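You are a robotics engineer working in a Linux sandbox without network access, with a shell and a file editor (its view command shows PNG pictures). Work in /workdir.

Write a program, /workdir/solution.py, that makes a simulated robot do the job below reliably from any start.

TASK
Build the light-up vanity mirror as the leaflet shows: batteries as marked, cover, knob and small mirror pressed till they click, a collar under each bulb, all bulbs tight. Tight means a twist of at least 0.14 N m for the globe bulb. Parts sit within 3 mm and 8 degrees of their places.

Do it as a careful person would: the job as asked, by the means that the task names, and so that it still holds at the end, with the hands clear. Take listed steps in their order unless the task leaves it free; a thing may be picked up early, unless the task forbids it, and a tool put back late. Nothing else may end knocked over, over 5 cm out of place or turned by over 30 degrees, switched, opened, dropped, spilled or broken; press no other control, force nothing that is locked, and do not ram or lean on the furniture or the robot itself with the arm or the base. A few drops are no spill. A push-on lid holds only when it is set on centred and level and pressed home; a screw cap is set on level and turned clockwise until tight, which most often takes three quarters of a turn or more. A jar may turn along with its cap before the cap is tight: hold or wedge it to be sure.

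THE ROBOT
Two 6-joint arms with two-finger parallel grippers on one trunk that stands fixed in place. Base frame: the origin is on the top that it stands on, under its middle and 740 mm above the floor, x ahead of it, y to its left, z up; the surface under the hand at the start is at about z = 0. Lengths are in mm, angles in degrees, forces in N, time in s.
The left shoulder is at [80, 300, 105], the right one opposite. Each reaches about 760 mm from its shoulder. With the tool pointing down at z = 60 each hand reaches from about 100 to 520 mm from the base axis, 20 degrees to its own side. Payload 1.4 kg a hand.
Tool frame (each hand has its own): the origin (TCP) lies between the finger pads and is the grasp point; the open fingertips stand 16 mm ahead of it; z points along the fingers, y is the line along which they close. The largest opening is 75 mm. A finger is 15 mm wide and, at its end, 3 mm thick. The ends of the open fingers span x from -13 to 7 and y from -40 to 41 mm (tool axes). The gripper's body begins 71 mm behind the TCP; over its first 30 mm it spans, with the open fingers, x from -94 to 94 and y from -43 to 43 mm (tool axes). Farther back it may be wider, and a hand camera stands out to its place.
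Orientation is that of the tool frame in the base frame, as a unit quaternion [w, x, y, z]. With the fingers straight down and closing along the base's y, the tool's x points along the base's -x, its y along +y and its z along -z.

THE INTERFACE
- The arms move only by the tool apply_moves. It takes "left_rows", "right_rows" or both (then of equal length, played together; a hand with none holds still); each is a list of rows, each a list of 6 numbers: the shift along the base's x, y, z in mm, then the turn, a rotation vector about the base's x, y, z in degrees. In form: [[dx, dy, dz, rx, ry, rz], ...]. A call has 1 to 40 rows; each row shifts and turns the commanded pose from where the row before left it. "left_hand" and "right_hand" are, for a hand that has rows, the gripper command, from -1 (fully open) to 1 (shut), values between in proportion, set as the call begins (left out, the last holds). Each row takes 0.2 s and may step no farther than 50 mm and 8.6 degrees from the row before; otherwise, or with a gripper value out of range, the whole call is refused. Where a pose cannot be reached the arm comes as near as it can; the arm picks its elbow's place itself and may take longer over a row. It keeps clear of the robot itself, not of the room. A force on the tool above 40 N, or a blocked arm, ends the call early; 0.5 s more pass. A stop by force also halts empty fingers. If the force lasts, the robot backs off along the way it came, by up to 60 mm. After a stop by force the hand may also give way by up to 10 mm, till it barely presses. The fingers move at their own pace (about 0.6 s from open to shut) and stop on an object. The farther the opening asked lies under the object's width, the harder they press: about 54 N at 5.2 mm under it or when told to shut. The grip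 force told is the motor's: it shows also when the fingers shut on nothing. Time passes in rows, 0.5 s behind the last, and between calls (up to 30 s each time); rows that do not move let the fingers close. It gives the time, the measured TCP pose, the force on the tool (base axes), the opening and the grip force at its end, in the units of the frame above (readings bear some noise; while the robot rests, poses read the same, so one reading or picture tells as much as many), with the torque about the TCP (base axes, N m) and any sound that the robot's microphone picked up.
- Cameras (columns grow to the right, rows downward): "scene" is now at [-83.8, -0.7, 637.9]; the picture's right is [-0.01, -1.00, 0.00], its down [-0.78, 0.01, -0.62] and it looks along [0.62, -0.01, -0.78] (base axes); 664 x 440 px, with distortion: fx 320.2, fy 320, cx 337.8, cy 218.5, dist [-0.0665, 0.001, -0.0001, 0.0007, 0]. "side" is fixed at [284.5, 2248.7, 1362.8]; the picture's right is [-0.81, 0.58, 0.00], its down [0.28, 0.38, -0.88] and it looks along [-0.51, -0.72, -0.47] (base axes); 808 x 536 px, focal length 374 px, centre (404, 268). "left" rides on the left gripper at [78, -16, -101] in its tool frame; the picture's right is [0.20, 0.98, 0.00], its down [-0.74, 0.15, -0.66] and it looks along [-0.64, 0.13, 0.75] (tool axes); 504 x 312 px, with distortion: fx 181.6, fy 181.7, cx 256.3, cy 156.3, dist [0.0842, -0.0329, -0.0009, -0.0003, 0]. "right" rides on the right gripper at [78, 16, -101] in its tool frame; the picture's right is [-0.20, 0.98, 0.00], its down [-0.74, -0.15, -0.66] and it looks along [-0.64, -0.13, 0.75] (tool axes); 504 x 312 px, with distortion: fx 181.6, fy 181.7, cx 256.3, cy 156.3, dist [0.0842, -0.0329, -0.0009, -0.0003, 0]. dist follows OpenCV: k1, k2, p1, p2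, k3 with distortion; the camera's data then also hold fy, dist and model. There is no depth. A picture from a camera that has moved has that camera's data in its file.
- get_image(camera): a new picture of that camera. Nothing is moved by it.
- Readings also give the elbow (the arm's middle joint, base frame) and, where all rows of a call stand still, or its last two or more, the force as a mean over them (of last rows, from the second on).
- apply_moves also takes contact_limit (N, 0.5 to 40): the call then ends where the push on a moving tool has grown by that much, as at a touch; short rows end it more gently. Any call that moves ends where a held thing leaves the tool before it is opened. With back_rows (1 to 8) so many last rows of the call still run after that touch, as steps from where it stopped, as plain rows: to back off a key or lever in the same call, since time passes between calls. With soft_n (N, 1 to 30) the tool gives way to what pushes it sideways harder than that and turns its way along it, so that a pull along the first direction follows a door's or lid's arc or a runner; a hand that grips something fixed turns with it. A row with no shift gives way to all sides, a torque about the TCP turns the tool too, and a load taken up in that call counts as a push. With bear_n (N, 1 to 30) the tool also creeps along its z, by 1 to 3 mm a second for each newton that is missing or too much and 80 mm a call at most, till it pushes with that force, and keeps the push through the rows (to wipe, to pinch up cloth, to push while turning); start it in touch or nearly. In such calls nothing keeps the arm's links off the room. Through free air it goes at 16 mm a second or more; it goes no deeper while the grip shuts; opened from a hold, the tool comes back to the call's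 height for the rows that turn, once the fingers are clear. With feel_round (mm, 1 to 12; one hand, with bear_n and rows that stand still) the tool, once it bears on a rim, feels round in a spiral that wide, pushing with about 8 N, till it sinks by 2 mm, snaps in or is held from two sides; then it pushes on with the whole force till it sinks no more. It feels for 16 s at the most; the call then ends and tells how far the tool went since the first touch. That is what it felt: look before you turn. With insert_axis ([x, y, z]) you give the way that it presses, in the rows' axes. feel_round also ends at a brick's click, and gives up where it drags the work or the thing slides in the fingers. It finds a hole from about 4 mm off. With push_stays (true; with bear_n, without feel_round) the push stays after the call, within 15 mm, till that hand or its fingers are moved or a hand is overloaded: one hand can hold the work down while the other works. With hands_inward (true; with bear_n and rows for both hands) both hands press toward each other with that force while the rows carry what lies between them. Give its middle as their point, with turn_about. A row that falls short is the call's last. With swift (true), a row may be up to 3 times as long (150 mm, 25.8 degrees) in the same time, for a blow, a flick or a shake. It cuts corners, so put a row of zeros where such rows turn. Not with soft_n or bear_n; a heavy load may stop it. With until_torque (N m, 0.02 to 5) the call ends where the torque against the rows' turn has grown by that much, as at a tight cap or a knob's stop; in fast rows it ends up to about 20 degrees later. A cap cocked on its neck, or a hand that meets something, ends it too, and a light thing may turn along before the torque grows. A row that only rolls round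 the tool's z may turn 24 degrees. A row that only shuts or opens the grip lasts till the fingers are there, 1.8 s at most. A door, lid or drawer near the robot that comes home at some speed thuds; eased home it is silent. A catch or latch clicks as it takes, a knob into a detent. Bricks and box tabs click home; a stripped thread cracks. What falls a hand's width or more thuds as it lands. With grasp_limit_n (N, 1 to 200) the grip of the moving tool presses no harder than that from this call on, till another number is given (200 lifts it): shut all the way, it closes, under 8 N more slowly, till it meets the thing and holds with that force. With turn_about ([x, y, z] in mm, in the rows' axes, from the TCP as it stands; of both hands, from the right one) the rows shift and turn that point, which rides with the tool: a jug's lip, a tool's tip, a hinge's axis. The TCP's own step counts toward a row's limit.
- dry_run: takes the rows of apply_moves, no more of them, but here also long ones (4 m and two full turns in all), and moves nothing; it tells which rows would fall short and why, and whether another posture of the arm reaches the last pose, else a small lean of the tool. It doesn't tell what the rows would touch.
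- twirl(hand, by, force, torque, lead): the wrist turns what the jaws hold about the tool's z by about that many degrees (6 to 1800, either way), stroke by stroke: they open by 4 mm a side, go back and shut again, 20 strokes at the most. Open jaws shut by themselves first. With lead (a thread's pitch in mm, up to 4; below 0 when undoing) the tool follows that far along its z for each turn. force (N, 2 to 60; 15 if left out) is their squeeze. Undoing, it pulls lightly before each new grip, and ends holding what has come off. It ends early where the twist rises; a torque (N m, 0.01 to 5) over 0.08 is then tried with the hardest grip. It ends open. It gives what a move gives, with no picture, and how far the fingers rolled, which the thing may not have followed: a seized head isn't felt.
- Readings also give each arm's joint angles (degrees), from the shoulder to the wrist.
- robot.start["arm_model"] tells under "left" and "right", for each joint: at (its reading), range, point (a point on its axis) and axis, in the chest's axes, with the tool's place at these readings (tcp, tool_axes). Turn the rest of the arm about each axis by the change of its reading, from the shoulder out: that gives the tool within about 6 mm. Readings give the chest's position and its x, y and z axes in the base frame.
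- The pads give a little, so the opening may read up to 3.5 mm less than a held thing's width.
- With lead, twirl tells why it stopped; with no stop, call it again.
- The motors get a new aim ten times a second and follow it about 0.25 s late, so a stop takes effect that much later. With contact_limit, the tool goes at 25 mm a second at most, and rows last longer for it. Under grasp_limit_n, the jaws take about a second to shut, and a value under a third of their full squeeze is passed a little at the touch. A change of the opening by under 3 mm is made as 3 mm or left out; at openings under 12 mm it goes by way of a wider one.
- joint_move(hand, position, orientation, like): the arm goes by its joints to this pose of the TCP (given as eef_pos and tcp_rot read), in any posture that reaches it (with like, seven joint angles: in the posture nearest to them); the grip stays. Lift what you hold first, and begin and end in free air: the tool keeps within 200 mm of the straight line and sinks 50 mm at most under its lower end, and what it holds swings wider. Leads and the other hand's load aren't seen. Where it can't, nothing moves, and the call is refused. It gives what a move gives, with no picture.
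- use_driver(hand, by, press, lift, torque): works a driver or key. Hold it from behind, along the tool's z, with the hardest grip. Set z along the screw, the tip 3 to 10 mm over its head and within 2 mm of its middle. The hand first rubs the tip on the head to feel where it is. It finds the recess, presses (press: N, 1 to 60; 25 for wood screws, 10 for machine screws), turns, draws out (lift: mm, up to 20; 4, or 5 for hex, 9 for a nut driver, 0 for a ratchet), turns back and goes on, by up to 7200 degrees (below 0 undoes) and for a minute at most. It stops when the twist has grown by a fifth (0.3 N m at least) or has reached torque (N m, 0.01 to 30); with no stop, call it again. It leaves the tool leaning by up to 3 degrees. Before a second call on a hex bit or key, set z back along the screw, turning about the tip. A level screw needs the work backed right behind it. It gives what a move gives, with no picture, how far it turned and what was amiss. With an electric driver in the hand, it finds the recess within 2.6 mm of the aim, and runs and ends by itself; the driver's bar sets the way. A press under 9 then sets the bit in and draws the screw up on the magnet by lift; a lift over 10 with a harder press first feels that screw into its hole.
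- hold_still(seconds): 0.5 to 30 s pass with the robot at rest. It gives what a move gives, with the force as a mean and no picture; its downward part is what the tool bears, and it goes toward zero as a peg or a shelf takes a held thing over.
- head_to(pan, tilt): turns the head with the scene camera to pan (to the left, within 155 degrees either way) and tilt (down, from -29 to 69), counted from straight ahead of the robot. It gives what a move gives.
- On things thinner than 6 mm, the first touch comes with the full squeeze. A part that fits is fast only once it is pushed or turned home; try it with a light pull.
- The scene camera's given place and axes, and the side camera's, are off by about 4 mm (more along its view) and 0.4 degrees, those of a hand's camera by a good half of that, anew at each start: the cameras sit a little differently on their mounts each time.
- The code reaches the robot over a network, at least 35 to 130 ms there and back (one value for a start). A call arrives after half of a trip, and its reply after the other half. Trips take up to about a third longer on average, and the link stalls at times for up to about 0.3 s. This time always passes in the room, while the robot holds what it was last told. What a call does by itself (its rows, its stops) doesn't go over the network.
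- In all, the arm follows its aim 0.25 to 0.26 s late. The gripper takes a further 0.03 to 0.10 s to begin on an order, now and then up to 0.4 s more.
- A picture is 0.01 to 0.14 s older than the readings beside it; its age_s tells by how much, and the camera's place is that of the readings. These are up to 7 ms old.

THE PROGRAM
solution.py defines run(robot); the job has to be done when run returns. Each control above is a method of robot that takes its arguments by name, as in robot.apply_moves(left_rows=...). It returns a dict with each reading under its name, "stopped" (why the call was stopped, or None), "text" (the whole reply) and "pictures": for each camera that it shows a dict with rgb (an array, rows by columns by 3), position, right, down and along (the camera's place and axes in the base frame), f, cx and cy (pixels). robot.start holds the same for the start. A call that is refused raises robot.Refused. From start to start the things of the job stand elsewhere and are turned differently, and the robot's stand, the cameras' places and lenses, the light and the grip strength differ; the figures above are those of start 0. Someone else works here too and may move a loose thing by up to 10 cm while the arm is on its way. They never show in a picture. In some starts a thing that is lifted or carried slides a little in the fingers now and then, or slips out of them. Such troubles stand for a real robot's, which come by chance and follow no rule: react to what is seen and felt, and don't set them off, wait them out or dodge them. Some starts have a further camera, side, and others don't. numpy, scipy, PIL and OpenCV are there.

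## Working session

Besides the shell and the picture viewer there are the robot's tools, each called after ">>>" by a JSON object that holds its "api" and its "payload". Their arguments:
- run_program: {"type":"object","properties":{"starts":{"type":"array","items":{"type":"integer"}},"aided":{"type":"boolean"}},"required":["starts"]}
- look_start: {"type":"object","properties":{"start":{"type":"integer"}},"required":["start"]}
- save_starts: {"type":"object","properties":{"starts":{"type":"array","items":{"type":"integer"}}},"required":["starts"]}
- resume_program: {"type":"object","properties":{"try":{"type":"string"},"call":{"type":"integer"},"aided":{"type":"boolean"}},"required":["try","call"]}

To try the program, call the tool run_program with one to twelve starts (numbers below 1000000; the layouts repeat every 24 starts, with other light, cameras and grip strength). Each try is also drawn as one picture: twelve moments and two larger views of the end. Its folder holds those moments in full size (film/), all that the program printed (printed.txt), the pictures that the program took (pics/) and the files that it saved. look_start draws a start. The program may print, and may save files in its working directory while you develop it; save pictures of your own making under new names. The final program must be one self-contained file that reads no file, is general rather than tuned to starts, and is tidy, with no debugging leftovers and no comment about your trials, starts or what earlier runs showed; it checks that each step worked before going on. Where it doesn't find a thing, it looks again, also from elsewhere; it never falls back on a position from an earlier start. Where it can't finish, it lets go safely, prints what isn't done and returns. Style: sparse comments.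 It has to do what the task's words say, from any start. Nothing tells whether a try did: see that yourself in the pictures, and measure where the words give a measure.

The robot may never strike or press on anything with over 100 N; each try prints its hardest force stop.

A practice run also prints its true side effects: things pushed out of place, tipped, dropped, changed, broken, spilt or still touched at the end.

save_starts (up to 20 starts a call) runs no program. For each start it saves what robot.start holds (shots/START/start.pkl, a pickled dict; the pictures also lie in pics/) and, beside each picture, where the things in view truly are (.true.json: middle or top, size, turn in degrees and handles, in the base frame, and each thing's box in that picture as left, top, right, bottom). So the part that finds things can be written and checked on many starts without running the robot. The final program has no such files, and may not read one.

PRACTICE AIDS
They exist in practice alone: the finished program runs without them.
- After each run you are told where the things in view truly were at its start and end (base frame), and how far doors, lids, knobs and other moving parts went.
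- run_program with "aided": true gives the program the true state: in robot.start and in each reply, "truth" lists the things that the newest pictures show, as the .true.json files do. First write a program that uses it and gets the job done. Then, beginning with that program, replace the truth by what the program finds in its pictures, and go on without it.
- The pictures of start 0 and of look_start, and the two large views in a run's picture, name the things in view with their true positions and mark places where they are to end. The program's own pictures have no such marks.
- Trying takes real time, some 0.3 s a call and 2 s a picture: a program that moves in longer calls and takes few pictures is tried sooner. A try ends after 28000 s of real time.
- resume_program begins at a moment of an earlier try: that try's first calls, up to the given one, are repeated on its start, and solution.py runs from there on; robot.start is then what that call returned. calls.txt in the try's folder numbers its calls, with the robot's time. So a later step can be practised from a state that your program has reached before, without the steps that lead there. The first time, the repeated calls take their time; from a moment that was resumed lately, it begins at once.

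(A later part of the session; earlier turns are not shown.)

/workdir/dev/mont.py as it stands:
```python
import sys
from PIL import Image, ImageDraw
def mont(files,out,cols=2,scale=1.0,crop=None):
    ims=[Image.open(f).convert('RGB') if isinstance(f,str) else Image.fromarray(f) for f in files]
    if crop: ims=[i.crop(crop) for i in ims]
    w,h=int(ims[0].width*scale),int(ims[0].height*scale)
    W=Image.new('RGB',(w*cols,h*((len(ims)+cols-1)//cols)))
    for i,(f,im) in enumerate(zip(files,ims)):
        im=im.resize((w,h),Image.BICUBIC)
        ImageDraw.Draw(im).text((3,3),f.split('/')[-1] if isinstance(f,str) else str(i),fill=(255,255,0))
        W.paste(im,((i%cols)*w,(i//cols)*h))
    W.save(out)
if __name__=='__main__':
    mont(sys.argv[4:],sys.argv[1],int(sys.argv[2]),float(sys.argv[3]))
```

```bash
cd /workdir; sed -n 330,420p runs/035_start48/log.txt | cut -c1-200; ls runs/035_start48/pics | awk -F_ '$1>=868 && $1<=915' | tr '\n' ' '; cat dev/show.py; cat src/d_sight.py
```

```text
SCAN 83 call 1133 bul71(-263,-182,21) bul45(-118,-170,28)
PLAN bulb right cost 34 spread 60 tilts 29 45 [-117.9 -170.1   48.4  -77.5   74.3] -> [-45. 138.  78.] 0s call 1133
  spot 1137 0.37 [-121.6 -158.6   24.3] t74 true [-275, -162, 16] y-152 t74
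PRINT trying again: the bulb lies otherwise
SCAN 949 call 1177 bul44(-264,-183,21) bul31(-45,111,65)
RELAY bulb left cost 36 spread 60 tilts 20 15 [-45.5 110.5  64.7  14.4  74.9] -> [-81.2 321.5  28. ] 7s call 1177
  resync left [ 0.2  0.1 -0.4 -0.1  0.   0.1] lead [ 0.1  0.4 -0.6 -0.3 -0.1  0.4] 0.7s
  spot 1182 0.41 [-36.6 119.6  65.1] t39 true [-45, 135, 73] y-15 t0
PRINT trying again: the bulb lies otherwise
PLAN bulb left cost 15 spread 60 tilts 18 25 [-37.1 127.9  75.2  35.7  39.1] -> [-45. 138.  78.] 1s call 1186
  spot 1190 0.57 [-37.9 120.5  74. ] t36 true [-45, 135, 73] y-15 t0
PRINT trying again: the bulb lies otherwise
PLAN bulb left cost 17 spread 60 tilts 14 35 [-44.4 116.9  84.6  59.1  35.5] -> [-45. 138.  78.] 18s call 1194
  resync left [-0.1  0.4 -0.8  0.4  0.1 -0.1] lead [-0.   0.2 -0.1  0.1  0.3 -0.1] 18.4s
  spot 1198 0.55 [-49.5 113.4  75.8] t27 true [-45, 135, 73] y-15 t0
PRINT trying again: the bulb lies otherwise
PLAN bulb left cost 11 spread 60 tilts 6 25 [-45.3 117.1  87.4  55.2  26.8] -> [-45. 138.  78.] 16s call 1202
  spot 1206 0.64 [-45.  116.6  73. ] t2 true [-45, 135, 73] y-15 t0
PRINT trying again: the bulb lies otherwise
PLAN bulb left cost 14 spread 60 tilts 18 20 [-44.5 116.8  86.   53.3   2.3] -> [-45. 138.  78.] 16s call 1210
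  spot 1214 0.63 [-45.6 123.   78.1] t35 true [-45, 135, 73] y-15 t0
PRINT trying again: the bulb lies otherwise
SCAN 1648 call 1267 bul67(-264,-180,22) bul28(-49,105,60)
PLAN bulb right cost 35 spread 60 tilts 31 45 [-264.  -180.5   21.6   -1.    73.8] -> [-45. 138.  78.] 15s call 1267
  spot 1271 0.70 [-276.  -181.7   16.9] t73 true [-275, -162, 16] y-152 t74
  spot 1273 0.70 [-275.8 -180.8   17.3] t73 true [-275, -162, 16] y-152 t74
  shut 39.1 z 24.2 [-0.2 -1.4  1.6]
  weigh 1278 [-1.5 -0.3  0.9 -0.9 -0.5  0.3] 0.64 38.9
  sight 1280 [-44.5 144.6 115.6] lean 4.1 true [-45, 162, 115] y-95 t3 | 1/14 0.41
  sight 1282 [-42.4 150.2 104.2] lean 4.6 true [-44, 168, 104] y-94 t2 | 3/16 0.32
    peck 7 [-45.  138.   93.5] -> [-41.3 155.9  98.2  76.4   6.3] [-1.2, -1.4, 0.9]
    peck 7 [-45.  136.   95.9] -> [-39.7 155.5  99.3  76.    7.2] [-2.5, -2.6, 0.8]
    peck 7 [-45.5 136.5  95.9] -> [-43.3 154.  102.2  76.4   6.5] [-0.2, 1.4, 1.5]
    peck 7 [-45.5 135.   95.9] -> [-43.3 153.8 102.3  76.6   6.7] [-2.2, -2.7, 0.3]
    peck 7 [-45.  137.5  95.9] -> [-42.9 153.8 101.4  76.6   6.2] [-0.6, 0.9, 2.3]
  sight 1320 [-44.3 149.  100. ] lean 2.0 true [-45, 167, 99] y-94 t5 | 3/23 0.21
    peck 7 [-45.  135.   95.9] -> [-40.9 155.1 100.4  76.5   6.5] [-0.8, -0.3, 0.7]
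    go [-42.  154.2  72.7  75.3   1.1] [-2.3, -2.5, -1.0]
  sight 1329 [-42.4 155.1  58.5] lean 2.3 true [-44, 172, 59] y-95 t3 | 1/26 0.16
    peck 7 [-45.  137.   95.9] -> [-42.3 154.5 101.7  76.3   5.8] [-1.5, -1.4, 0.2]
    peck 7 [-45.  139.   95.9] -> [-42.7 154.4 101.8  76.    5.3] [-1.2, -0.2, 1.4]
    peck 7 [-45.5 134.   95.9] -> [-43.4 154.6 101.3  76.9   6.2] [0.0, 0.8, 2.8]
    peck 7 [-45.5 136.   95.9] -> [-42.5 154.  101.4  76.3   5.5] [1.0, 2.1, 2.5]
  resync right [ 0.  -0.5  1.6 -1.7 -0.2  0.2] lead [-0.2  0.1  0.6  2.5 -0.5  0.2] 0.8s
  sight 1361 [-40.9 148.   98.6] lean 1.6 true [-41, 167, 98] y-94 t8 | 2/31 0.18
    peck 7 [-45.  138.5  95.9] -> [-41.4 154.  102.5  75.8   5.9] [-0.1, 2.0, 1.7]
    peck 7 [-45.5 134.   95.9] -> [-42.4 153.1 104.   76.4   6.6] [0.7, 2.2, 2.5]
    peck 7 [-45.5 137.   95.9] -> [-44.  153.  104.2  76.3   5.7] [-1.9, 0.0, 1.7]
    peck 7 [-45.  139.5  95.9] -> [-42.7 153.9 100.6  76.1   5.3] [-0.6, -0.8, 1.3]
    go [-42.5 154.1  74.6  75.6   0.5] [-0.4, -2.7, -1.8]
  sight 1391 [-42.1 153.6  60.9] lean 1.2 true [-44, 173, 61] y-94 t8 | 1/26 0.12
    peck 7 [-45.  135.5  95.9] -> [-41.5 152.9 102.4  76.4   6.2] [-2.7, -1.3, 1.1]
  sight 1402 [-44.6 145.8 101.6] lean 1.5 true [-45, 165, 101] y-94 t11 | 4/22 0.25
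    peck 7 [-45.5 133.   95.9] -> [-43.2 152.1 106.3  76.7   6.6] [0.8, 1.6, 2.3]
    peck 7 [-45.5 138.   95.9] -> [-43.7 153.1 103.7  76.5   5.7] [-0.9, -0.2, 0.7]
    peck 7 [-45.  140.   95.9] -> [-42.8 154.  101.1  76.6   5.4] [-0.9, 1.4, 1.7]
    peck 7 [-45.  136.5  95.9] -> [-41.  152.  105.   76.6   6.2] [-0.9, 1.3, 1.6]
    peck 7 [-45.  134.5  95.9] -> [-39.  152.3 104.5  75.8   6.8] [-1.2, -1.4, 1.6]
  sight 1440 [-40.9 145.1 101.5] lean 2.5 true [-42, 165, 101] y-94 t14 | 5/19 0.22
PRINT trying again: the bulb does not go in
  resync left [-0.1 -0.3 -0.7 -0.4  0.3  0.2] lead [-0.  -0.2  0.1 -0.   0.1 -0. ] 1.1s
SCAN 83 call 1459 bul75(-263,-180,24) bul32(-117,-173,27)
RELAY bulb right cost 37 spread 60 tilts 1 0 [-117.4 -173.4   47.7  -88.    73.4] -> [-220.3  -18.1   20. ] 11s call 1459
  spot 1463 0.32 [ -83.8 -161.3   31.6] t103 true [26, -143, 65] y-85 t0
PRINT trying again: the bulb lies otherwise
PLAN bulb right cost 38 spread 60 tilts 36 40 [-263.4 -180.2   23.6   -5.3   73.7] -> [-45. 138.  78.] 22s call 1473
  spot 1477 0.79 [-276.4 -179.    16.2] t73 true [-275, -160, 16] y-151 t74
  spot 1479 0.63 [-276.1 -178.2   16.9] t73 true [-275, -160, 16] y-151 t74
  shut 39.1 z 23.5 [-0.2 -0.5  2.4]
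  weigh 1484 [-0.5 -0.3  0.9 -0.8 -1.4  0.1] 0.67 38.9
  sight 1486 [-50.8 146.7 110.2] lean 3.2 true [-52, 164, 109] y-110 t2 | 18/67 0.54
  sight 1492 [-31.8 140.9 117.5] lean 6.8 true [-33, 156, 116] y-111 t3 | 9/59 0.45
  HOVER again 1484 1492
  sight 1494 [-38.2 148.1 104.1] lean 3.9 true [-39, 162, 103] y-110 t13 | 3/49 0.21
    peck 7 [-45.  138.   93.5] -> [-39.  156.6 104.9  60.7   7.1] [-0.9, -0.4, 1.3]
    peck 7 [-45.5 137.   95.8] -> [-42.  155.8 107.3  60.6   7. ] [-0.4, -0.1, 1.2]
    peck 7 [-44.5 139.   95.8] -> [-43.9 155.4 107.1  61.3   5.7] [-0.5, -1.0, 1.6]
    peck 7 [-45.5 136.5  95.8] -> [-46.  155.4 107.   62.2   5.9] [0.1, -0.3, 1.8]
    peck 7 [-45.  138.5  95.8] -> [-43.2 155.  106.2  62.1   5.6] [-0.1, 2.5, 3.2]
  sight 1532 [-44.3 149.4 103.6] lean 3.8 true [-47, 163, 103] y-109 t14 | 13/53 0.30
    peck 7 [-44.5 140.   95.8] -> [-42.  158.7 101.5  62.2   5.9] [-0.9, -1.3, 1.3]
    go [-41.  160.8  82.   60.2   0.4] [-2.2, -5.0, -0.5]
  sight 1541 [-40.4 160.4  69. ] lean 2.1 true [-43, 174, 68] y-110 t12 | 12/65 0.29
    peck 7 [-46.  135.5  95.8] -> [-46.9 156.9 105.2  63.4   6. ] [-1.3, -0.9, 1.6]
    go [-46.1 161.6  86.8  60.5   1. ] [-2.3, -3.2, 1.9]
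  sight 1551 [-45.8 162.   73.8] lean 1.1 true [-48, 175, 73] y-110 t13 | 11/62 0.31
    peck 7 [-45.  137.5  95.8] -> [-41.4 158.3 102.5  62.7   6.1] [-0.4, 1.0, 1.7]
    go [-39.8 160.4  81.4  60.5   0.2] [-0.6, -2.2, -0.2]
  sight 1561 [-39.7 160.4  68.5] lean 1.8 true [-43, 174, 67] y-110 t12 | 12/63 0.28
    peck 7 [-44.5 139.5  95.8] -> [-36.2 157.  102.4  60.6   6.1] [-0.6, -0.9, 1.3]
    go [-35.1 156.6  73.5  60.1   0.7] [-3.3, -4.4, -2.0]
873_right.json 873_right.png 878_right.json 878_right.png 883_right.json 883_right.png 888_right.json 888_right.png 893_right.json 893_right.png 899_right.json 899_right.png exec(open('dev/lib.py').read())
ims=[]; kw=eval('dict('+(sys.argv[2] if len(sys.argv)>2 else '')+')'); cols=kw.pop('cols',5)
for path,idx in eval(sys.argv[1]).items():
    D,B,V=load(path,lambda d:d['n'] in idx); ims+=[fitcrop(V[i],**kw) for i in idx if i in V]
mont(ims,'v/a.png',cols,1)


# ---------------------------------------------------------------- pictures

def sample(image, uv):
    flat = np.nan_to_num(uv, nan=-9).reshape(-1, 2).astype(np.float32)
    count = len(flat)
    grid = np.resize(flat, (count // 512 + 1, 512, 2))
    values = cv2.remap(image, grid, None, cv2.INTER_LINEAR)
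    return values.reshape(-1, *image.shape[2:])[:count].reshape(uv.shape[:-1] + image.shape[2:])


class View:
    """A picture of a hand camera with its pose, and what blocks its sight."""

    def __init__(self, arm, rgb, T):
        self.arm, self.T, self.local, self.quality = arm, T, None, (0, 0, 0)
        self.state, self.opening = arm.state(), arm.opening
        self.rgb = cv2.GaussianBlur(rgb.astype(np.float32), (0, 0), .6)
        self.depth = np.zeros(rgb.shape[:2], np.float32)
        self.depth[2:-2, 2:-2] = 5000
        self.maps = {}

    def vagueness(self):
        return stretch(self.state[0]) * (self.local is None)

    def project(self, points, T=None):
        T = self.T if T is None else T
        return self.image_of((points - T[:3, 3]) @ T[:3, :3])

    def image_of(self, p):
        fx, fy, cx, cy, (k1, k2, p1, p2, _) = self.arm.lens
        z = np.maximum(p[..., 2], 1e-3)
        x, y = p[..., 0] / z, p[..., 1] / z
        r = x * x + y * y
        g = np.where(r < 2.7, 1 + k1 * r + k2 * r * r, 9)
        uv = np.stack([fx * (x * g + 2 * p1 * x * y + p2 * (r + 2 * x * x)) + cx,
                       fy * (y * g + p1 * (r + 2 * y * y) + 2 * p2 * x * y) + cy], -1)
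        return np.clip(uv, -999, 1999)

    def block(self, groups, reckon=np.min):
        """Hide what lies behind each group of balls."""
        around = circle(10)
        for balls in groups:
            p = (balls[:, :3] - self.T[:3, 3]) @ self.T[:3, :3]
            seen = (p[:, 2] > balls[:, 3]) & (p[:, 2] > .45 * norm(p, axis=1))
            if not seen.any():
                continue
            p, radii = p[seen], balls[seen, 3]
            u = unit(np.cross(p, [.01, 1, 0]))
            rim = around[:, :1, None] * u + around[:, 1:2, None] * unit(np.cross(p, u))
            rim = p + rim * radii[:, None] * 1.1
            rim[..., 2] = np.maximum(rim[..., 2], norm(rim[..., :2], axis=-1) / 1.64)
            mask = np.zeros(self.depth.shape, np.uint8)
            hull = cv2.convexHull(self.image_of(rim).reshape(-1, 2).round().astype(np.int32))
            cv2.fillConvexPoly(mask, hull, 1)
            self.depth[mask > 0] = np.minimum(self.depth[mask > 0], reckon(norm(p, axis=1)))

    def shows(self, points, uv=None):
        uv = self.project(points) if uv is None else uv
        column = np.clip(uv[..., 0] + .5, 0, self.depth.shape[1] - 1).astype(int)
        row = np.clip(uv[..., 1] + .5, 0, self.depth.shape[0] - 1).astype(int)
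        return self.depth[row, column] > norm(points - self.T[:3, 3], axis=-1)

    def map(self, name):
        if name not in self.maps:
            self.maps[name] = COLOURS[name](*np.moveaxis(self.rgb / self.arm.white + .04, 2, 0)).astype(np.float32)
        return self.maps[name]

    def edges(self, points, tangents, outward, colour, kind, reach):
        """Search across each point for a rise (1), a fall (-1), either (0) or a line (2)."""
        uv = self.project(points)
        t = self.project(points + .5 * tangents) - uv
        n = unit(t[:, ::-1] * [-1, 1])
        width = 6 * ((self.project(points + .5 * outward) - uv) * n).sum(1)
        n *= np.sign(width)[:, None]
        stride = n * np.clip(abs(width) / 3, 1, 2.5 if kind == 2 else 1)[:, None]
        steps = np.arange(-reach - 2, reach + 2.01, .5)
        line = uv[:, None] + steps[:, None] * stride[:, None]
        values = sample(self.map(colour), line)
        rise = values[:, 5:-3] - values[:, 3:-5]
        if kind == 2:
            left, right = values[:, :-8], values[:, 8:]
            strength = values[:, 4:-4] - np.maximum(left, right) / 2 - (left + right) / 4
        else:
            strength = kind * rise if kind else norm(rise, axis=-1)
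        steps = steps[4:-4]
        strength = strength * self.shows(points[:, None], line[:, 4:-4])
        inner = strength[:, 1:-1]
        crest = inner * (inner >= strength[:, :-2]) * (inner >= strength[:, 2:])
        best = (crest * np.exp(-.5 * (steps[1:-1] / reach) ** 2)).argmax(1) + 1
        a, b, c = (strength[np.arange(len(uv)), best + k] for k in (-1, 0, 1))
        found = uv + (steps[best] + (a - c) / 4 / np.minimum(a - 2 * b + c, -1e-6))[:, None] * stride
        shown = self.shows(points, uv + 1.5 * n) & self.shows(points, uv - 1.5 * n)
        return found, n, np.where(shown & (b >= a) & (b >= c), b, 0), shown & (abs(width) > .7 * kind)


def exposure(g):
    return np.percentile(g[::4, ::4], 90)


COLOURS = {
    'light': lambda r, g, b: (r + g + b) / 3 / exposure(g),
    'tones': lambda r, g, b: np.dstack([(r + g + b) / 3, 2 * (r - g), 1.5 * (g - b)]) / exposure(g),
    'warm': lambda r, g, b: np.log(np.sqrt(r * g) / b),
    'gold': lambda r, g, b: np.clip(np.log(g / b) / .35 - .3, 0, 1),
    'pink': lambda r, g, b: np.clip((np.log(r / g) - .9 * np.log(g / b)) / .11 - .4, 0, 1),
    'red': lambda r, g, b: np.clip(np.log(r / g) / .6, 0, 1),
    'blue': lambda r, g, b: np.clip(np.log(b / r) / .4 - .3, 0, 1),
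    'white': lambda r, g, b: (np.clip(g / exposure(g) / .2 - 2.2, 0, 1)
                              * np.clip(2 - np.hypot(np.log(r / g), np.log(g / b)) / .12, 0, 1)),
    'slope': lambda r, g, b: np.dstack(np.gradient(cv2.GaussianBlur((r + g + b) / 3 / exposure(g), (0, 0), .7))[::-1]),
}


def hand_groups(arm, opening):
    """The hand as a few convex pieces, a little enlarged."""
    z = FINGER[:, 2]
    groups = [PALM[:9] + [0, 0, 0, 4]]
    for flip in (1, -1):
        side = (FINGER + [0, opening / 2, 0, 2]) * [1, flip, 1, 1]
        groups += [side[z > -10], side[z < -5]]
    return groups


def finger_edges(opening):
    z, back = np.linspace(14, -22, 19), np.linspace(13, -22, 12)
    lines = [(np.c_[7 + 0 * z, np.interp(z, [-22, -10, 0, 8, 14], [11.2, 6.7, 5, 3.6, 2.4]), z], (.3, 1, 0)),
             (np.c_[np.interp(back, [-22, 0, 13], [-32.7, -17.8, -6.7]), 0 * back, back], -Y),
             (np.linspace((5, 0, 15.5), (-1, 0, 15.5), 5), -Y)]
    rows = [((p + opening / 2 * Y) * flip, unit(np.gradient(p, axis=0)) * flip, 0 * p + np.multiply(out, flip))
            for p, out in lines for flip in ([1, 1, 1], [1, -1, 1])]
    return map(np.vstack, zip(*rows))


def solve_pose(residuals, count, information, mean, scale, rounds=4):
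    """Robust Gauss-Newton with a Gaussian prior; gives the values and what the data told."""
    x = np.zeros(count)
    for _ in range(rounds):
        r = residuals(x)
        J = np.array([residuals(x + .01 * e) - r for e in np.eye(count)]).T / .01
        weight = 1 / (1 + (r / scale) ** 2) / (.15 + scale ** 2)
        told = J.T @ (weight[:, None] * J)
        x = x + np.linalg.solve(told + information, information @ (mean - x) - J.T @ (weight * r))
    return x, told, residuals(x)


# --------------------------------------------------- the frame as a landmark

def frame_lines():
    def run(a, b, outward, count):
        return np.linspace(a, b, count), np.tile(outward, (count, 1))

    holes = [(np.add((*xy, SOCKET_TOP), 7.05 * circle(14)), circle(14)) for xy in SOCKETS]
    floor = [run((x + s * 6.8, y - 8, 31), (x + s * 6.8, y + 12, 31), s * X, 4)
             for x, y in BAYS for s in (1, -1)]
    rim = ([run((x, -100, 32.3), (x, 100, 32.3), X, 24) for x in (-66.3, 119.1)]
           + [run((-60, y, 32.3), (115, y, 32.3), Y, 22) for y in (-106.4, 106.4)])
    sides = ([run((130 * s, -160, 29.3), (130 * s, 160, 29.3), s * X, 24) for s in (1, -1)]
             + [run((-120, 169 * s, 29.3), (120, 169 * s, 29.3), s * Y, 20) for s in (1, -1)])
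    return [(*map(np.vstack, zip(*lines)), colour, kind, least) for lines, colour, kind, least in
            ((holes + floor, 'light', 1, .06), (rim, 'warm', 2, .03), (sides, 'light', -1, .05))]


def frame_probes():
    dark = [(*xy, 50) for xy in SOCKETS] * 3 + [(-100, y, 31) for y in range(-60, 130, 10)]
    white = ([(x, y, 30) for x in (-75, -9, 62, 122) for y in (-160, -138, -118, 118, 138, 160)]
             + [(x, y, 30) for x in (-122, -79) for y in range(-160, 161, 20)]
             + [p for xy in SOCKETS for p in np.add((*xy, 50), 10 * circle(4))])
    grey = [(x, y, 15) for x in range(-120, 121, 30) for y in (-184, 184)]
    return np.array(dark + white + grey, float), np.repeat([-1.5, 1, -.5], [len(dark), len(white), len(grey)])


FRAME_LINES, (PROBES, PROBE_TONES) = frame_lines(), frame_probes()


def probe_scores(view, p, blur):
    """How well the frame's dark and light spots, given in camera axes, match the picture."""
    uv = view.image_of(p)
    seen = view.shows(view.T[:3, 3] + norm(p, axis=-1)[..., None] * Z, uv)
    tones = sample(np.log(cv2.GaussianBlur(view.map('light'), (0, 0), blur) + .1), uv)
    count = seen.sum(-1, keepdims=True) + 1e-6
    a, b = ((v - (v * seen).sum(-1, keepdims=True) / count) * seen for v in (tones, PROBE_TONES))
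    match = (a * b).sum(-1) / np.sqrt((a * a + .01 * seen).sum(-1) * (b * b).sum(-1) + 1e-9)
    return match * np.minimum(1, count[:, 0] / 70) ** .5


def fit_frame(view, frame, guess, spread, reaches):
    """Move the view's camera, within the given covariance, onto the frame's edges."""
    information = np.linalg.inv(spread)
    for reach in reaches:
        data, shown_count = [], 0
        for points, outward, colour, kind, least in FRAME_LINES:
            points, outward = apply(frame, points), outward @ frame[:3, :3].T
            found, n, strength, shown = view.edges(points, np.cross(outward, Z), outward, colour, kind, reach)
            if kind == -1:
                shown &= ((view.T[:3, 3] - points) * outward).sum(1) < -10
                strength *= shown
            good = strength > least
            data.append((points[good], found[good], n[good]))
            shown_count += shown.sum()
        points, found, n = map(np.vstack, zip(*data))
        n *= np.minimum(1, norm(points - view.T[:3, 3], axis=1) / 200)[:, None]
        residuals = lambda x: ((view.project(points, moved(view.T, x)) - found) * n).sum(1)
        x, told, r = solve_pose(residuals, 6, information, gap(guess, view.T), reach / 7, 3)
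        view.T = moved(view.T, x)
    return told, (abs(r) < .5).sum(), shown_count
```

```bash
cd /workdir; cat dev/mk.sh; ls dev; cat dev/z_harness.py 2>/dev/null || ls src
```

```text
#!/bin/bash
# mk.sh [extra python line]
cd /workdir; cat src/[a-z]_*.py dev/harness.py > solution.py; [ -n "$1" ] && echo "$1" >> solution.py; python -c "import ast;ast.parse(open('solution.py').read())"
b10.py
b11.py
b5.py
b6.py
b7.py
b8.py
b9.py
ba.py
base0.py
brief.sh
c1.py
c2.py
c3.py
c4.py
c5.py
c6.py
c7.py
c8.py
c9.py
e1.py
e2.py
e3.py
e4.py
e5.py
ed.py
err.py
err2.py
err3.py
err4.py
f1.py
f2.py
fake.py
geo0.py
h1.py
harness.py
kin0.py
l1.py
lib.py
lib0.py
mk.sh
mont.py
n1.py
n2.py
n3.py
ov.py
p1.py
p2.py
p3.py
p4.py
probe1.py
r1.py
r2.py
r3.py
r4.py
seg.sh
show.py
src_034
src_old
t1.py
t10.py
t13.py
t2.py
t3.py
t4.py
t5.py
t6.py
t7.py
t8.py
t9.py
vis0.py
w1.py
w2.py
x1.py
x2.py
x3.py
x4.py
x5.py
x6.py
x7.py
x8.py
y1.py
y2.py
a_geom.py
b_arm.py
c_room.py
d_sight.py
e_parts.py
e_pfind.py
f_bench.py
f_find.py
g_plan.py
h_hands.py
i_job.py
```

```bash
cd /workdir; cat dev/harness.py; cat dev/lib.py; ls runs/035_start48/pics | tail -5; ls runs/035_start48/pics | wc -l; ls runs/035_start48/pics | awk -F_ '$1>=840 && $1<=960' | grep png| tr '\n' ' '
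```

```text
# ======== development harness
import pickle, traceback, time, os
LOG=open('log.txt','w')
def log(*a):
    with np.printoptions(precision=1,suppress=True,linewidth=200): print(*a,file=LOG,flush=True)
TN={'globe bulb':'Bulb','dimmer knob':'Knob','battery':'Battery','magnifying mirror':'Mirror','battery cover':'Cover','bulb collar':'Collar'}
FRT=np.array([(345,70),(295,220),(345,-230),(295,120),(345,20),(345,170),(345,120),(295,320),(295,520)])
def six(T): return np.r_[T[:3,3],heading(T[:3,0]),angle(T[:3,2],Z)]
def centre(p,T): return apply(T,[(0,0,-13 if isinstance(p,Bulb) else 0)])[0]
class Spy:
    def __init__(s,robot): s.r=robot; s.n=0; s.last=None; s.start=robot.start; s.Refused=robot.Refused; s.clock=0; s.truth=None
    def __getattr__(s,k):
        f=getattr(s.r,k)
        def g(*a,**kw):
            t0=time.time()
            try: r=s.last=f(*a,**kw)
            except s.Refused as e: log('   REFUSED',k,str(e)[:200]); raise
            SPENT[k]=SPENT.get(k,0)+np.array([1,time.time()-t0]); s.n+=1; s.clock=r.get('clock',s.clock)
            if k=='get_image': s.truth=r.get('truth')
            odd={x:r[x] for x in r if x not in s.start and x not in ('truth','taken','stops so far') and 'joints allow' not in x and 'mean force' not in x}
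            if k!='dry_run' and (r.get('stopped') or odd): log('   call',s.n,k,odd or r.get('stopped'))
            return r
        return g
def pack(v): return dict(n=v.n,h=v.arm.name,state=v.state,opening=v.opening,T=v.T,local=v.local,quality=v.quality,depth=cv2.imencode('.png',v.depth.astype(np.uint16))[1],truth=v.truth,held=v.held,mount=v.mount,frame=v.frame,fits=v.fits)
HOVER=[]; _glide=Arm.glide
def glide(s,route,step=32,*a,**k):
    b=(s.name,JOB.robot.n,step,s.command.copy(),s.read.copy(),s.angles(),np.array(route[-1]),s.drag.copy()); r=_glide(s,route,step,*a,**k)
    if step<=3: HOVER.append(b+(s.command.copy(),s.read.copy(),s.angles()))
    return r
Arm.glide=glide
_resync=Arm.resync
def resync(s):
    b=s.read.copy(); c=JOB.robot.clock; _resync(s)
    if abs(s.read-b).max()>.35: log('  resync',s.name,s.read-b,'lead',s.command-s.read,'%.1fs'%(JOB.robot.clock-c))
Arm.resync=resync
import resource
OUT=[]; SPENT={}; VIEWS=[]; _fit=fit_part; _print=print
def fit_part(part,T,views,*a):
    r=_fit(part,T,views,*a)
    if views and hasattr(views[-1],'fits') and True: views[-1].fits[1:]=[]; views[-1].fits.append((type(part).__name__,inv(views[-1].T)@r[0],r[1]))
    return r
def print(*a,**k):
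    if 'file' not in k: log('PRINT',*a)
    if isinstance(sys.exc_info()[1],(ValueError,IndexError)): log('BUG',traceback.format_exc())
    _print(*a,**k)
_Assembly=Assembly
class Assembly(_Assembly):
    def origin(s): return np.r_[FRT[norm(FRT-s.board[:2,3],axis=1).argmin()],0]
    def true(s,part,local):
        c=[(np.array(t['centre'])-s.origin(),t) for t in s.robot.truth or [] if TN.get(t['name'])==type(part).__name__]
        if not c: return ''
        c,t=min(c,key=lambda c:norm(c[0]-centre(part,local))); return 'true %s y%.0f t%.0f'%(c.astype(int).tolist(),t['yaw'],t['tilt'])
    def snap(s,arm):
        v=super().snap(arm); v.n=s.robot.n; v.truth=s.robot.truth; v.held=arm.held and arm.held.name; v.mount=arm.mount(); v.frame=s.frame(); v.fits=[]
        VIEWS.append(v)
        while len(VIEWS)>2+len(OUT): OUT.append(pack(VIEWS[len(OUT)])); VIEWS[len(OUT)-1]=None
        return v
    def scan(s,cells,views=()):
        old=s.loose(); super().scan(cells,views); F=inv(s.frame())
        log('SCAN',len(cells),'call',s.robot.n,' '.join('%s%.0f(%d,%d,%d)'%(p.name[:3],100*p.score,*(F@p.T)[:3,3].round()) for p in s.loose() if p not in old))
    def choose(s,seat):
        s.plans=getattr(s,'plans',0)+1
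        t=time.process_time(); plan,final=super().choose(seat); p=plan.part
        log('PLAN' if final else 'RELAY',p.name,plan.arm.name,'cost %.0f spread %.0f tilts %.0f %.0f'%(plan.cost,plan.grasp.spread,angle((p.T@plan.grasp.T)[:3,2],-Z),angle((plan.goal@plan.grasp.T)[:3,2],-Z)),six(inv(s.frame())@p.T),'->',(inv(s.frame())@plan.goal)[:3,3],'%.0fs'%(time.process_time()-t),'call',s.robot.n)
        return plan,final
    def spot(s,part,view):
        try: super().spot(part,view)
        finally: view.fits.insert(0,(type(part).__name__,inv(view.T)@part.T,part.score)); L=inv(s.frame())@part.T; log('  spot',view.n,'%.2f'%part.score,centre(part,L),'t%.0f'%angle(L[:3,2],Z),s.true(part,L))
    def grip(s,arm,opening,force=200):
        super().grip(arm,opening,force)
        if force==8: log('  shut',arm.opening,'z %.1f'%arm.tool()[2,3],s.miss)
    def weigh(s,arm,view,*a):
        super().weigh(arm,view,*a); p=arm.held; near=copy.copy(view); near.T=arm.mount(); view.fits.insert(0,(type(p).__name__,inv(arm.mount())@p.T,_fit(p,p.T,[near],p.T,[.05]*6,(2,))[1]))
        if view.n!=getattr(s,'sighting',None): log('  weigh',view.n,gap(p.T,inv(p.grasp.T)),'%.2f'%view.fits[0][2],arm.opening)
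    def sight(s,arm,*a):
        s.sighting=s.robot.n+1; v=super().sight(arm,*a); p=arm.held
        if p: L=s.seen(arm); log('  sight',v.n,centre(p,L),'lean %.1f'%s.lean(p,L),s.true(p,L),'| %d/%d %.2f'%(*v.quality[:2],v.fits[0][2]))
        return v
    def go(s,arm,T,step=14,**k):
        r=super().go(arm,T,step,**k)
        if arm.held and step<4: log('    go',six(s.seen(arm)),arm.reply[arm.name+'_ft_force'])
        if step==7: s.miss=gap(arm.tool(),T)[:3]
        return r
    def peck(s,arm,aim):
        n=s.robot.n; super().peck(arm,aim); log('    peck',s.robot.n-n,aim[:3,3],'->',six(s.seen(arm)),arm.reply[arm.name+'_ft_force'])
    def press(s,arm):
        n=s.robot.n; super().press(arm); log('  press','clicked' if arm.clicked else 'NO CLICK',s.robot.n-n-1,six(s.seen(arm)) if arm.held else 'tips')
    def stroke(s,arm,T):
        t=super().stroke(arm,T); s.tw=getattr(s,'tw',[])+[t]; return t
    def screw(s,part):
        s.tw=[]; r=super().screw(part); log('  screw',r,part.turned,'idle %.2f'%s.tw[0],' '.join('%.0f'%(100*t) for t in s.tw[2::2]),s.true(part,part.place)); return r
    def confirm(s,arm,part):
        r=super().confirm(arm,part); v=VIEWS[-1]; L=inv(s.frame())@v.T@v.fits[-1][1]; log('  confirm',v.n,r,'%.2f'%v.fits[-1][2],gap(L,part.sitting())[:3],'%.1f'%s.lean(part,L),s.true(part,part.place)); return r
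    def drag_plan(s,part):
        r=super().drag_plan(part); log('DRAG',part.name,r[0].name,six(inv(s.frame())@part.T),r[2],'call',s.robot.n); return r
    def hover(s,*a):
        n=s.robot.n; super().hover(*a)
        if s.robot.n-n>3: log('  HOVER again',n,s.robot.n)
    def recover(s):
        global TROUBLES; TROUBLES+=1
        if TROUBLES>MAXT: raise RuntimeError('too many troubles')
        super().recover()
    def unfold(s):
        if not RESUME: super().unfold()
    def prepare(s):
        if not RESUME: return super().prepare()
        st=pickle.load(open(RESUME,'rb')); now=s.robot.r.start; s.__dict__.update(st)
        for a in s.arms: a.robot=s.robot; a.errors=s.x[s.slots[a.name][0]:s.slots[a.name][-1]+1]
        s.snags=getattr(s,'snags',[])
        for p in s.parts:
            if not hasattr(p,'fast'): p.fast=p.place is not None; p.turned=0
        s.robot.n=int(RESUME.split('/')[-1].split('.')[0])
    def fill(s,seat):
        if seat.done() or (ONLY and not ONLY(s.seats.index(seat))): return
        for a in s.arms: a.robot=None; a.reply={k:v for k,v in a.reply.items() if k!='pictures'}
        pickle.dump({k:v for k,v in s.__dict__.items() if k not in ('robot','mishaps')},open('%d.state'%s.robot.n,'wb'))
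        for a in s.arms: a.robot=s.robot
        log('== seat',s.seats.index(seat),seat.kind.name,'call',s.robot.n,'clock',s.robot.clock,'frame',s.x[-3:],*[(a.drag*100).T.astype(int).tolist() for a in s.arms if s.seats.index(seat)%6==0])
        super().fill(seat)
        if s.seats.index(seat)%6==0: log('MB',resource.getrusage(0).ru_maxrss//1024)
    def __init__(s,robot):
        global JOB; JOB=s
        global RESUME
        if robot.start['clock']>5:
            import glob
            def dist(f):
                r=max((a.reply for a in pickle.load(open(f,'rb'))['arms']),key=lambda r:r['clock'])
                return abs(r['clock']-robot.start['clock'])+sum(norm(np.subtract(r[k],robot.start[k])) for k in ('left_eef_pos','right_eef_pos'))
            RESUME=min(glob.glob('/workdir/runs/*/*.state'),key=dist)
            log('RESUME',RESUME)
        if RESUME: robot.start=pickle.load(open(os.path.dirname(RESUME)+'/start.pkl','rb'))
        pickle.dump(robot.start,open('start.pkl','wb')); super().__init__(robot)
for _c in (Battery,Cover,Knob,Mirror,Collar,Bulb,Arm,Seat,Grasp): _c.__module__='kit'
import types, sys
sys.modules['kit']=_m=types.ModuleType('kit'); _m.__dict__.update({c.__name__:c for c in (Battery,Cover,Knob,Mirror,Collar,Bulb,Arm,Seat,Grasp)})
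TROUBLES=0; MAXT=5; RESUME=None; ONLY=None; _run=run
def run(robot):
    t=time.time()
    try: _run(Spy(robot))
    except Exception: log(traceback.format_exc()); _print(traceback.format_exc()[-400:])
    B=JOB; log('END call',B.robot.n,'clock',B.robot.clock,'real %.0f'%(time.time()-t),'cpu %.0f'%time.process_time(),'MB',resource.getrusage(0).ru_maxrss//1024)
    out=OUT+[pack(v) for v in VIEWS[len(OUT):]]; pickle.dump(HOVER,open('hover.pkl','wb'))
    pickle.dump(dict(views=out,x=B.x,P=B.P,board=B.board,white=[a.white for a in B.arms],lens=[a.lens for a in B.arms],mount=[a.given_mount for a in B.arms]),open('log.pkl','wb'))
import sys,time,pickle,glob,os
os.chdir('/workdir'); sys.path.insert(0,'dev')
_f=f'/tmp/all{os.getpid()}.py'; open(_f,'w').write(''.join(open(f).read() for f in sorted(glob.glob('src/[a-z]_*.py'))+['dev/fake.py']).replace('~keep','np.logical_not(keep)')); exec(compile(open(_f).read(),_f,'exec'))
np.set_printoptions(precision=2,suppress=True,linewidth=220)
from mont import mont
from PIL import Image
import types
sys.modules['kit']=_m=types.ModuleType('kit'); _m.__dict__.update({c.__name__:c for c in (Battery,Cover,Knob,Mirror,Collar,Bulb,Arm,Seat,Grasp)})
def load(path,want=None):
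    if not path.startswith('runs'): path='runs/%03d_start%s'%(int(path.split('/')[0]),path.split('/')[1])
    D=pickle.load(open(path+'/log.pkl','rb')); seed=int(path.split('start')[-1]); R=Fake(seed); B=Assembly(R)
    B.x[:]=D['x'];B.P=D['P'];B.board=D['board']; V={}; B.surveyed=True
    for a,w,l,m in zip(B.arms,D['white'],D['lens'],D['mount']): a.white,a.lens,a.given_mount=w,l,m
    fs=sorted((f for f in glob.glob(path+'/pics/*.png') if not os.path.basename(f).startswith('000_')),key=lambda f:int(os.path.basename(f).split('_')[0]))
    fs=fs[len(fs)-len(D['views']):] if len(fs)>=len(D['views']) else fs
    for d,f in zip(D['views'],fs):
        if want and not want(d): continue
        rgb=np.array(Image.open(f).convert('RGB'))
        a=B.arms[d['h']=='right']; v=View(a,rgb,d['T']); v.raw=rgb; v.depth=cv2.imdecode(d['depth'],-1).astype(np.float32); v.file=f
        for k in ('state','opening','local','quality','truth','n','fits','held','mount'): setattr(v,k,d[k])
        v.frame=d.get('frame'); v.extra=d.get('extra'); V[v.n]=v
    B.W=B.board@inv(R.F); B.F=R.F
    return D,B,V
def draw(v,pts=(),scale=1,mask=False,crop=None,text=''):
    im=v.raw.copy()
    if mask: im[v.depth<1000,2]=160
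    im=cv2.resize(im,None,fx=scale,fy=scale,interpolation=cv2.INTER_CUBIC)
    for P,c in pts:
        for u in (v.project(P) if P.shape[-1]==3 else P).reshape(-1,2): cv2.circle(im,tuple((((u+.5)*scale-.5)*8).astype(int)),6,c,-1,cv2.LINE_AA,3)
    if crop is not None:
        u=(v.project(np.array(crop[0]))+.5)*scale; h=crop[1]; im=cv2.getRectSubPix(im,(2*h,2*h),(float(round(u[0]))+.5,float(round(u[1]))+.5))
    if text: cv2.putText(im,text,(2,im.shape[0]-4),0,.4,(255,255,0))
    return im
NAMES={'globe bulb':'Bulb','dimmer knob':'Knob','battery':'Battery','magnifying mirror':'Mirror','battery cover':'Cover','bulb collar':'Collar'}
def centre(p,T=None):
    T=p.T if T is None else T
    return apply(T,[(0,0,-13 if isinstance(p,Bulb) else 0)])[0]
def marks_of(v,p,T=None):
    P,t,o=p.outline(p.T if T is None else T,v.T[:3,3]); f,nn,st,shown=v.edges(P,t,o,'tones',0,2); r=((f-v.project(P))*nn).sum(1); g=st>.022
    return [(P[g&(abs(r)<.7)],(0,255,0)),(P[g&(abs(r)>=.7)],(0,120,255)),(P[shown&~g],(255,0,0))]
def fitcrop(v,scale=3,h=130,k=0,outline=True,full=False):
    if not v.fits: return draw(v,[],scale,crop=None if full else (v.T[:3,3]+v.T[:3,2]*100,h),text=str(v.n))
    n,Tc,sh=v.fits[k]; p=globals()[n](v.T@Tc)
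    return draw(v,marks_of(v,p) if outline else [],scale,crop=None if full else (centre(p),h),text=f'{v.n} {n} {sh:.2f} reg{v.local is not None}')
991_right.png
993_right.json
993_right.png
998_right.json
998_right.png
690
844_right.png 846_right.png 848_right.png 855_right.png 860_right.png 864_right.png 867_right.png 873_right.png 878_right.png 883_right.png 888_right.png 893_right.png 899_right.png 917_left.png 919_left.png 924_left.png 926_left.png 928_left.png 934_left.png 939_left.png 943_left.png 945_left.png 947_left.png 950_left.png 958_left.png 959_left.png 
```

```bash
cd /workdir; ls runs/035_start48/pics | grep png | sort -n | awk -F_ '$1>=915 && $1<=1060' | tr '\n' ' '; cat runs/035_start48/pics/943_left.json | head -c 1500; ls runs/035_start48/.link | tail -5;  ls runs/035_start48/.link | wc -l; cat dev/mont.py
```

```text
917_left.png 919_left.png 924_left.png 926_left.png 928_left.png 934_left.png 939_left.png 943_left.png 945_left.png 947_left.png 950_left.png 958_left.png 959_left.png 961_left.png 963_left.png 967_left.png 969_left.png 971_left.png 973_left.png 979_right.png 986_left.png 991_right.png 993_right.png 998_right.png 1000_right.png 1010_right.png 1012_right.png 1017_right.png 1019_right.png 1021_right.png 1060_right.png {"position": [262.1, 120.0, 223.5], "right": [-0.9228, 0.3853, 0.0029], "down": [0.251, 0.5955, 0.7632], "along": [0.2924, 0.705, -0.6461], "f": 181.6, "cx": 256.3, "cy": 156.3, "fy": 181.7, "dist": [0.0842, -0.0329, -0.0009, -0.0003, 0], "model": "radial", "age_s": 0.02}call998
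call999
end
pid
up
3460
import sys
from PIL import Image, ImageDraw
def mont(files,out,cols=2,scale=1.0,crop=None):
    ims=[Image.open(f).convert('RGB') if isinstance(f,str) else Image.fromarray(f) for f in files]
    if crop: ims=[i.crop(crop) for i in ims]
    w,h=int(ims[0].width*scale),int(ims[0].height*scale)
    W=Image.new('RGB',(w*cols,h*((len(ims)+cols-1)//cols)))
    for i,(f,im) in enumerate(zip(files,ims)):
        im=im.resize((w,h),Image.BICUBIC)
        ImageDraw.Draw(im).text((3,3),f.split('/')[-1] if isinstance(f,str) else str(i),fill=(255,255,0))
        W.paste(im,((i%cols)*w,(i//cols)*h))
    W.save(out)
if __name__=='__main__':
    mont(sys.argv[4:],sys.argv[1],int(sys.argv[2]),float(sys.argv[3]))
```

```bash
cd /workdir; P=runs/035_start48/pics; python dev/mont.py v/a.png 3 1.0 $P/{939,943,945,947,950,958,959,961,963,967,969,971}_left.png; cat runs/035_start48/.link/call880 | head -c 600 | strings | head
```

```text
bash: strings: command not found
```

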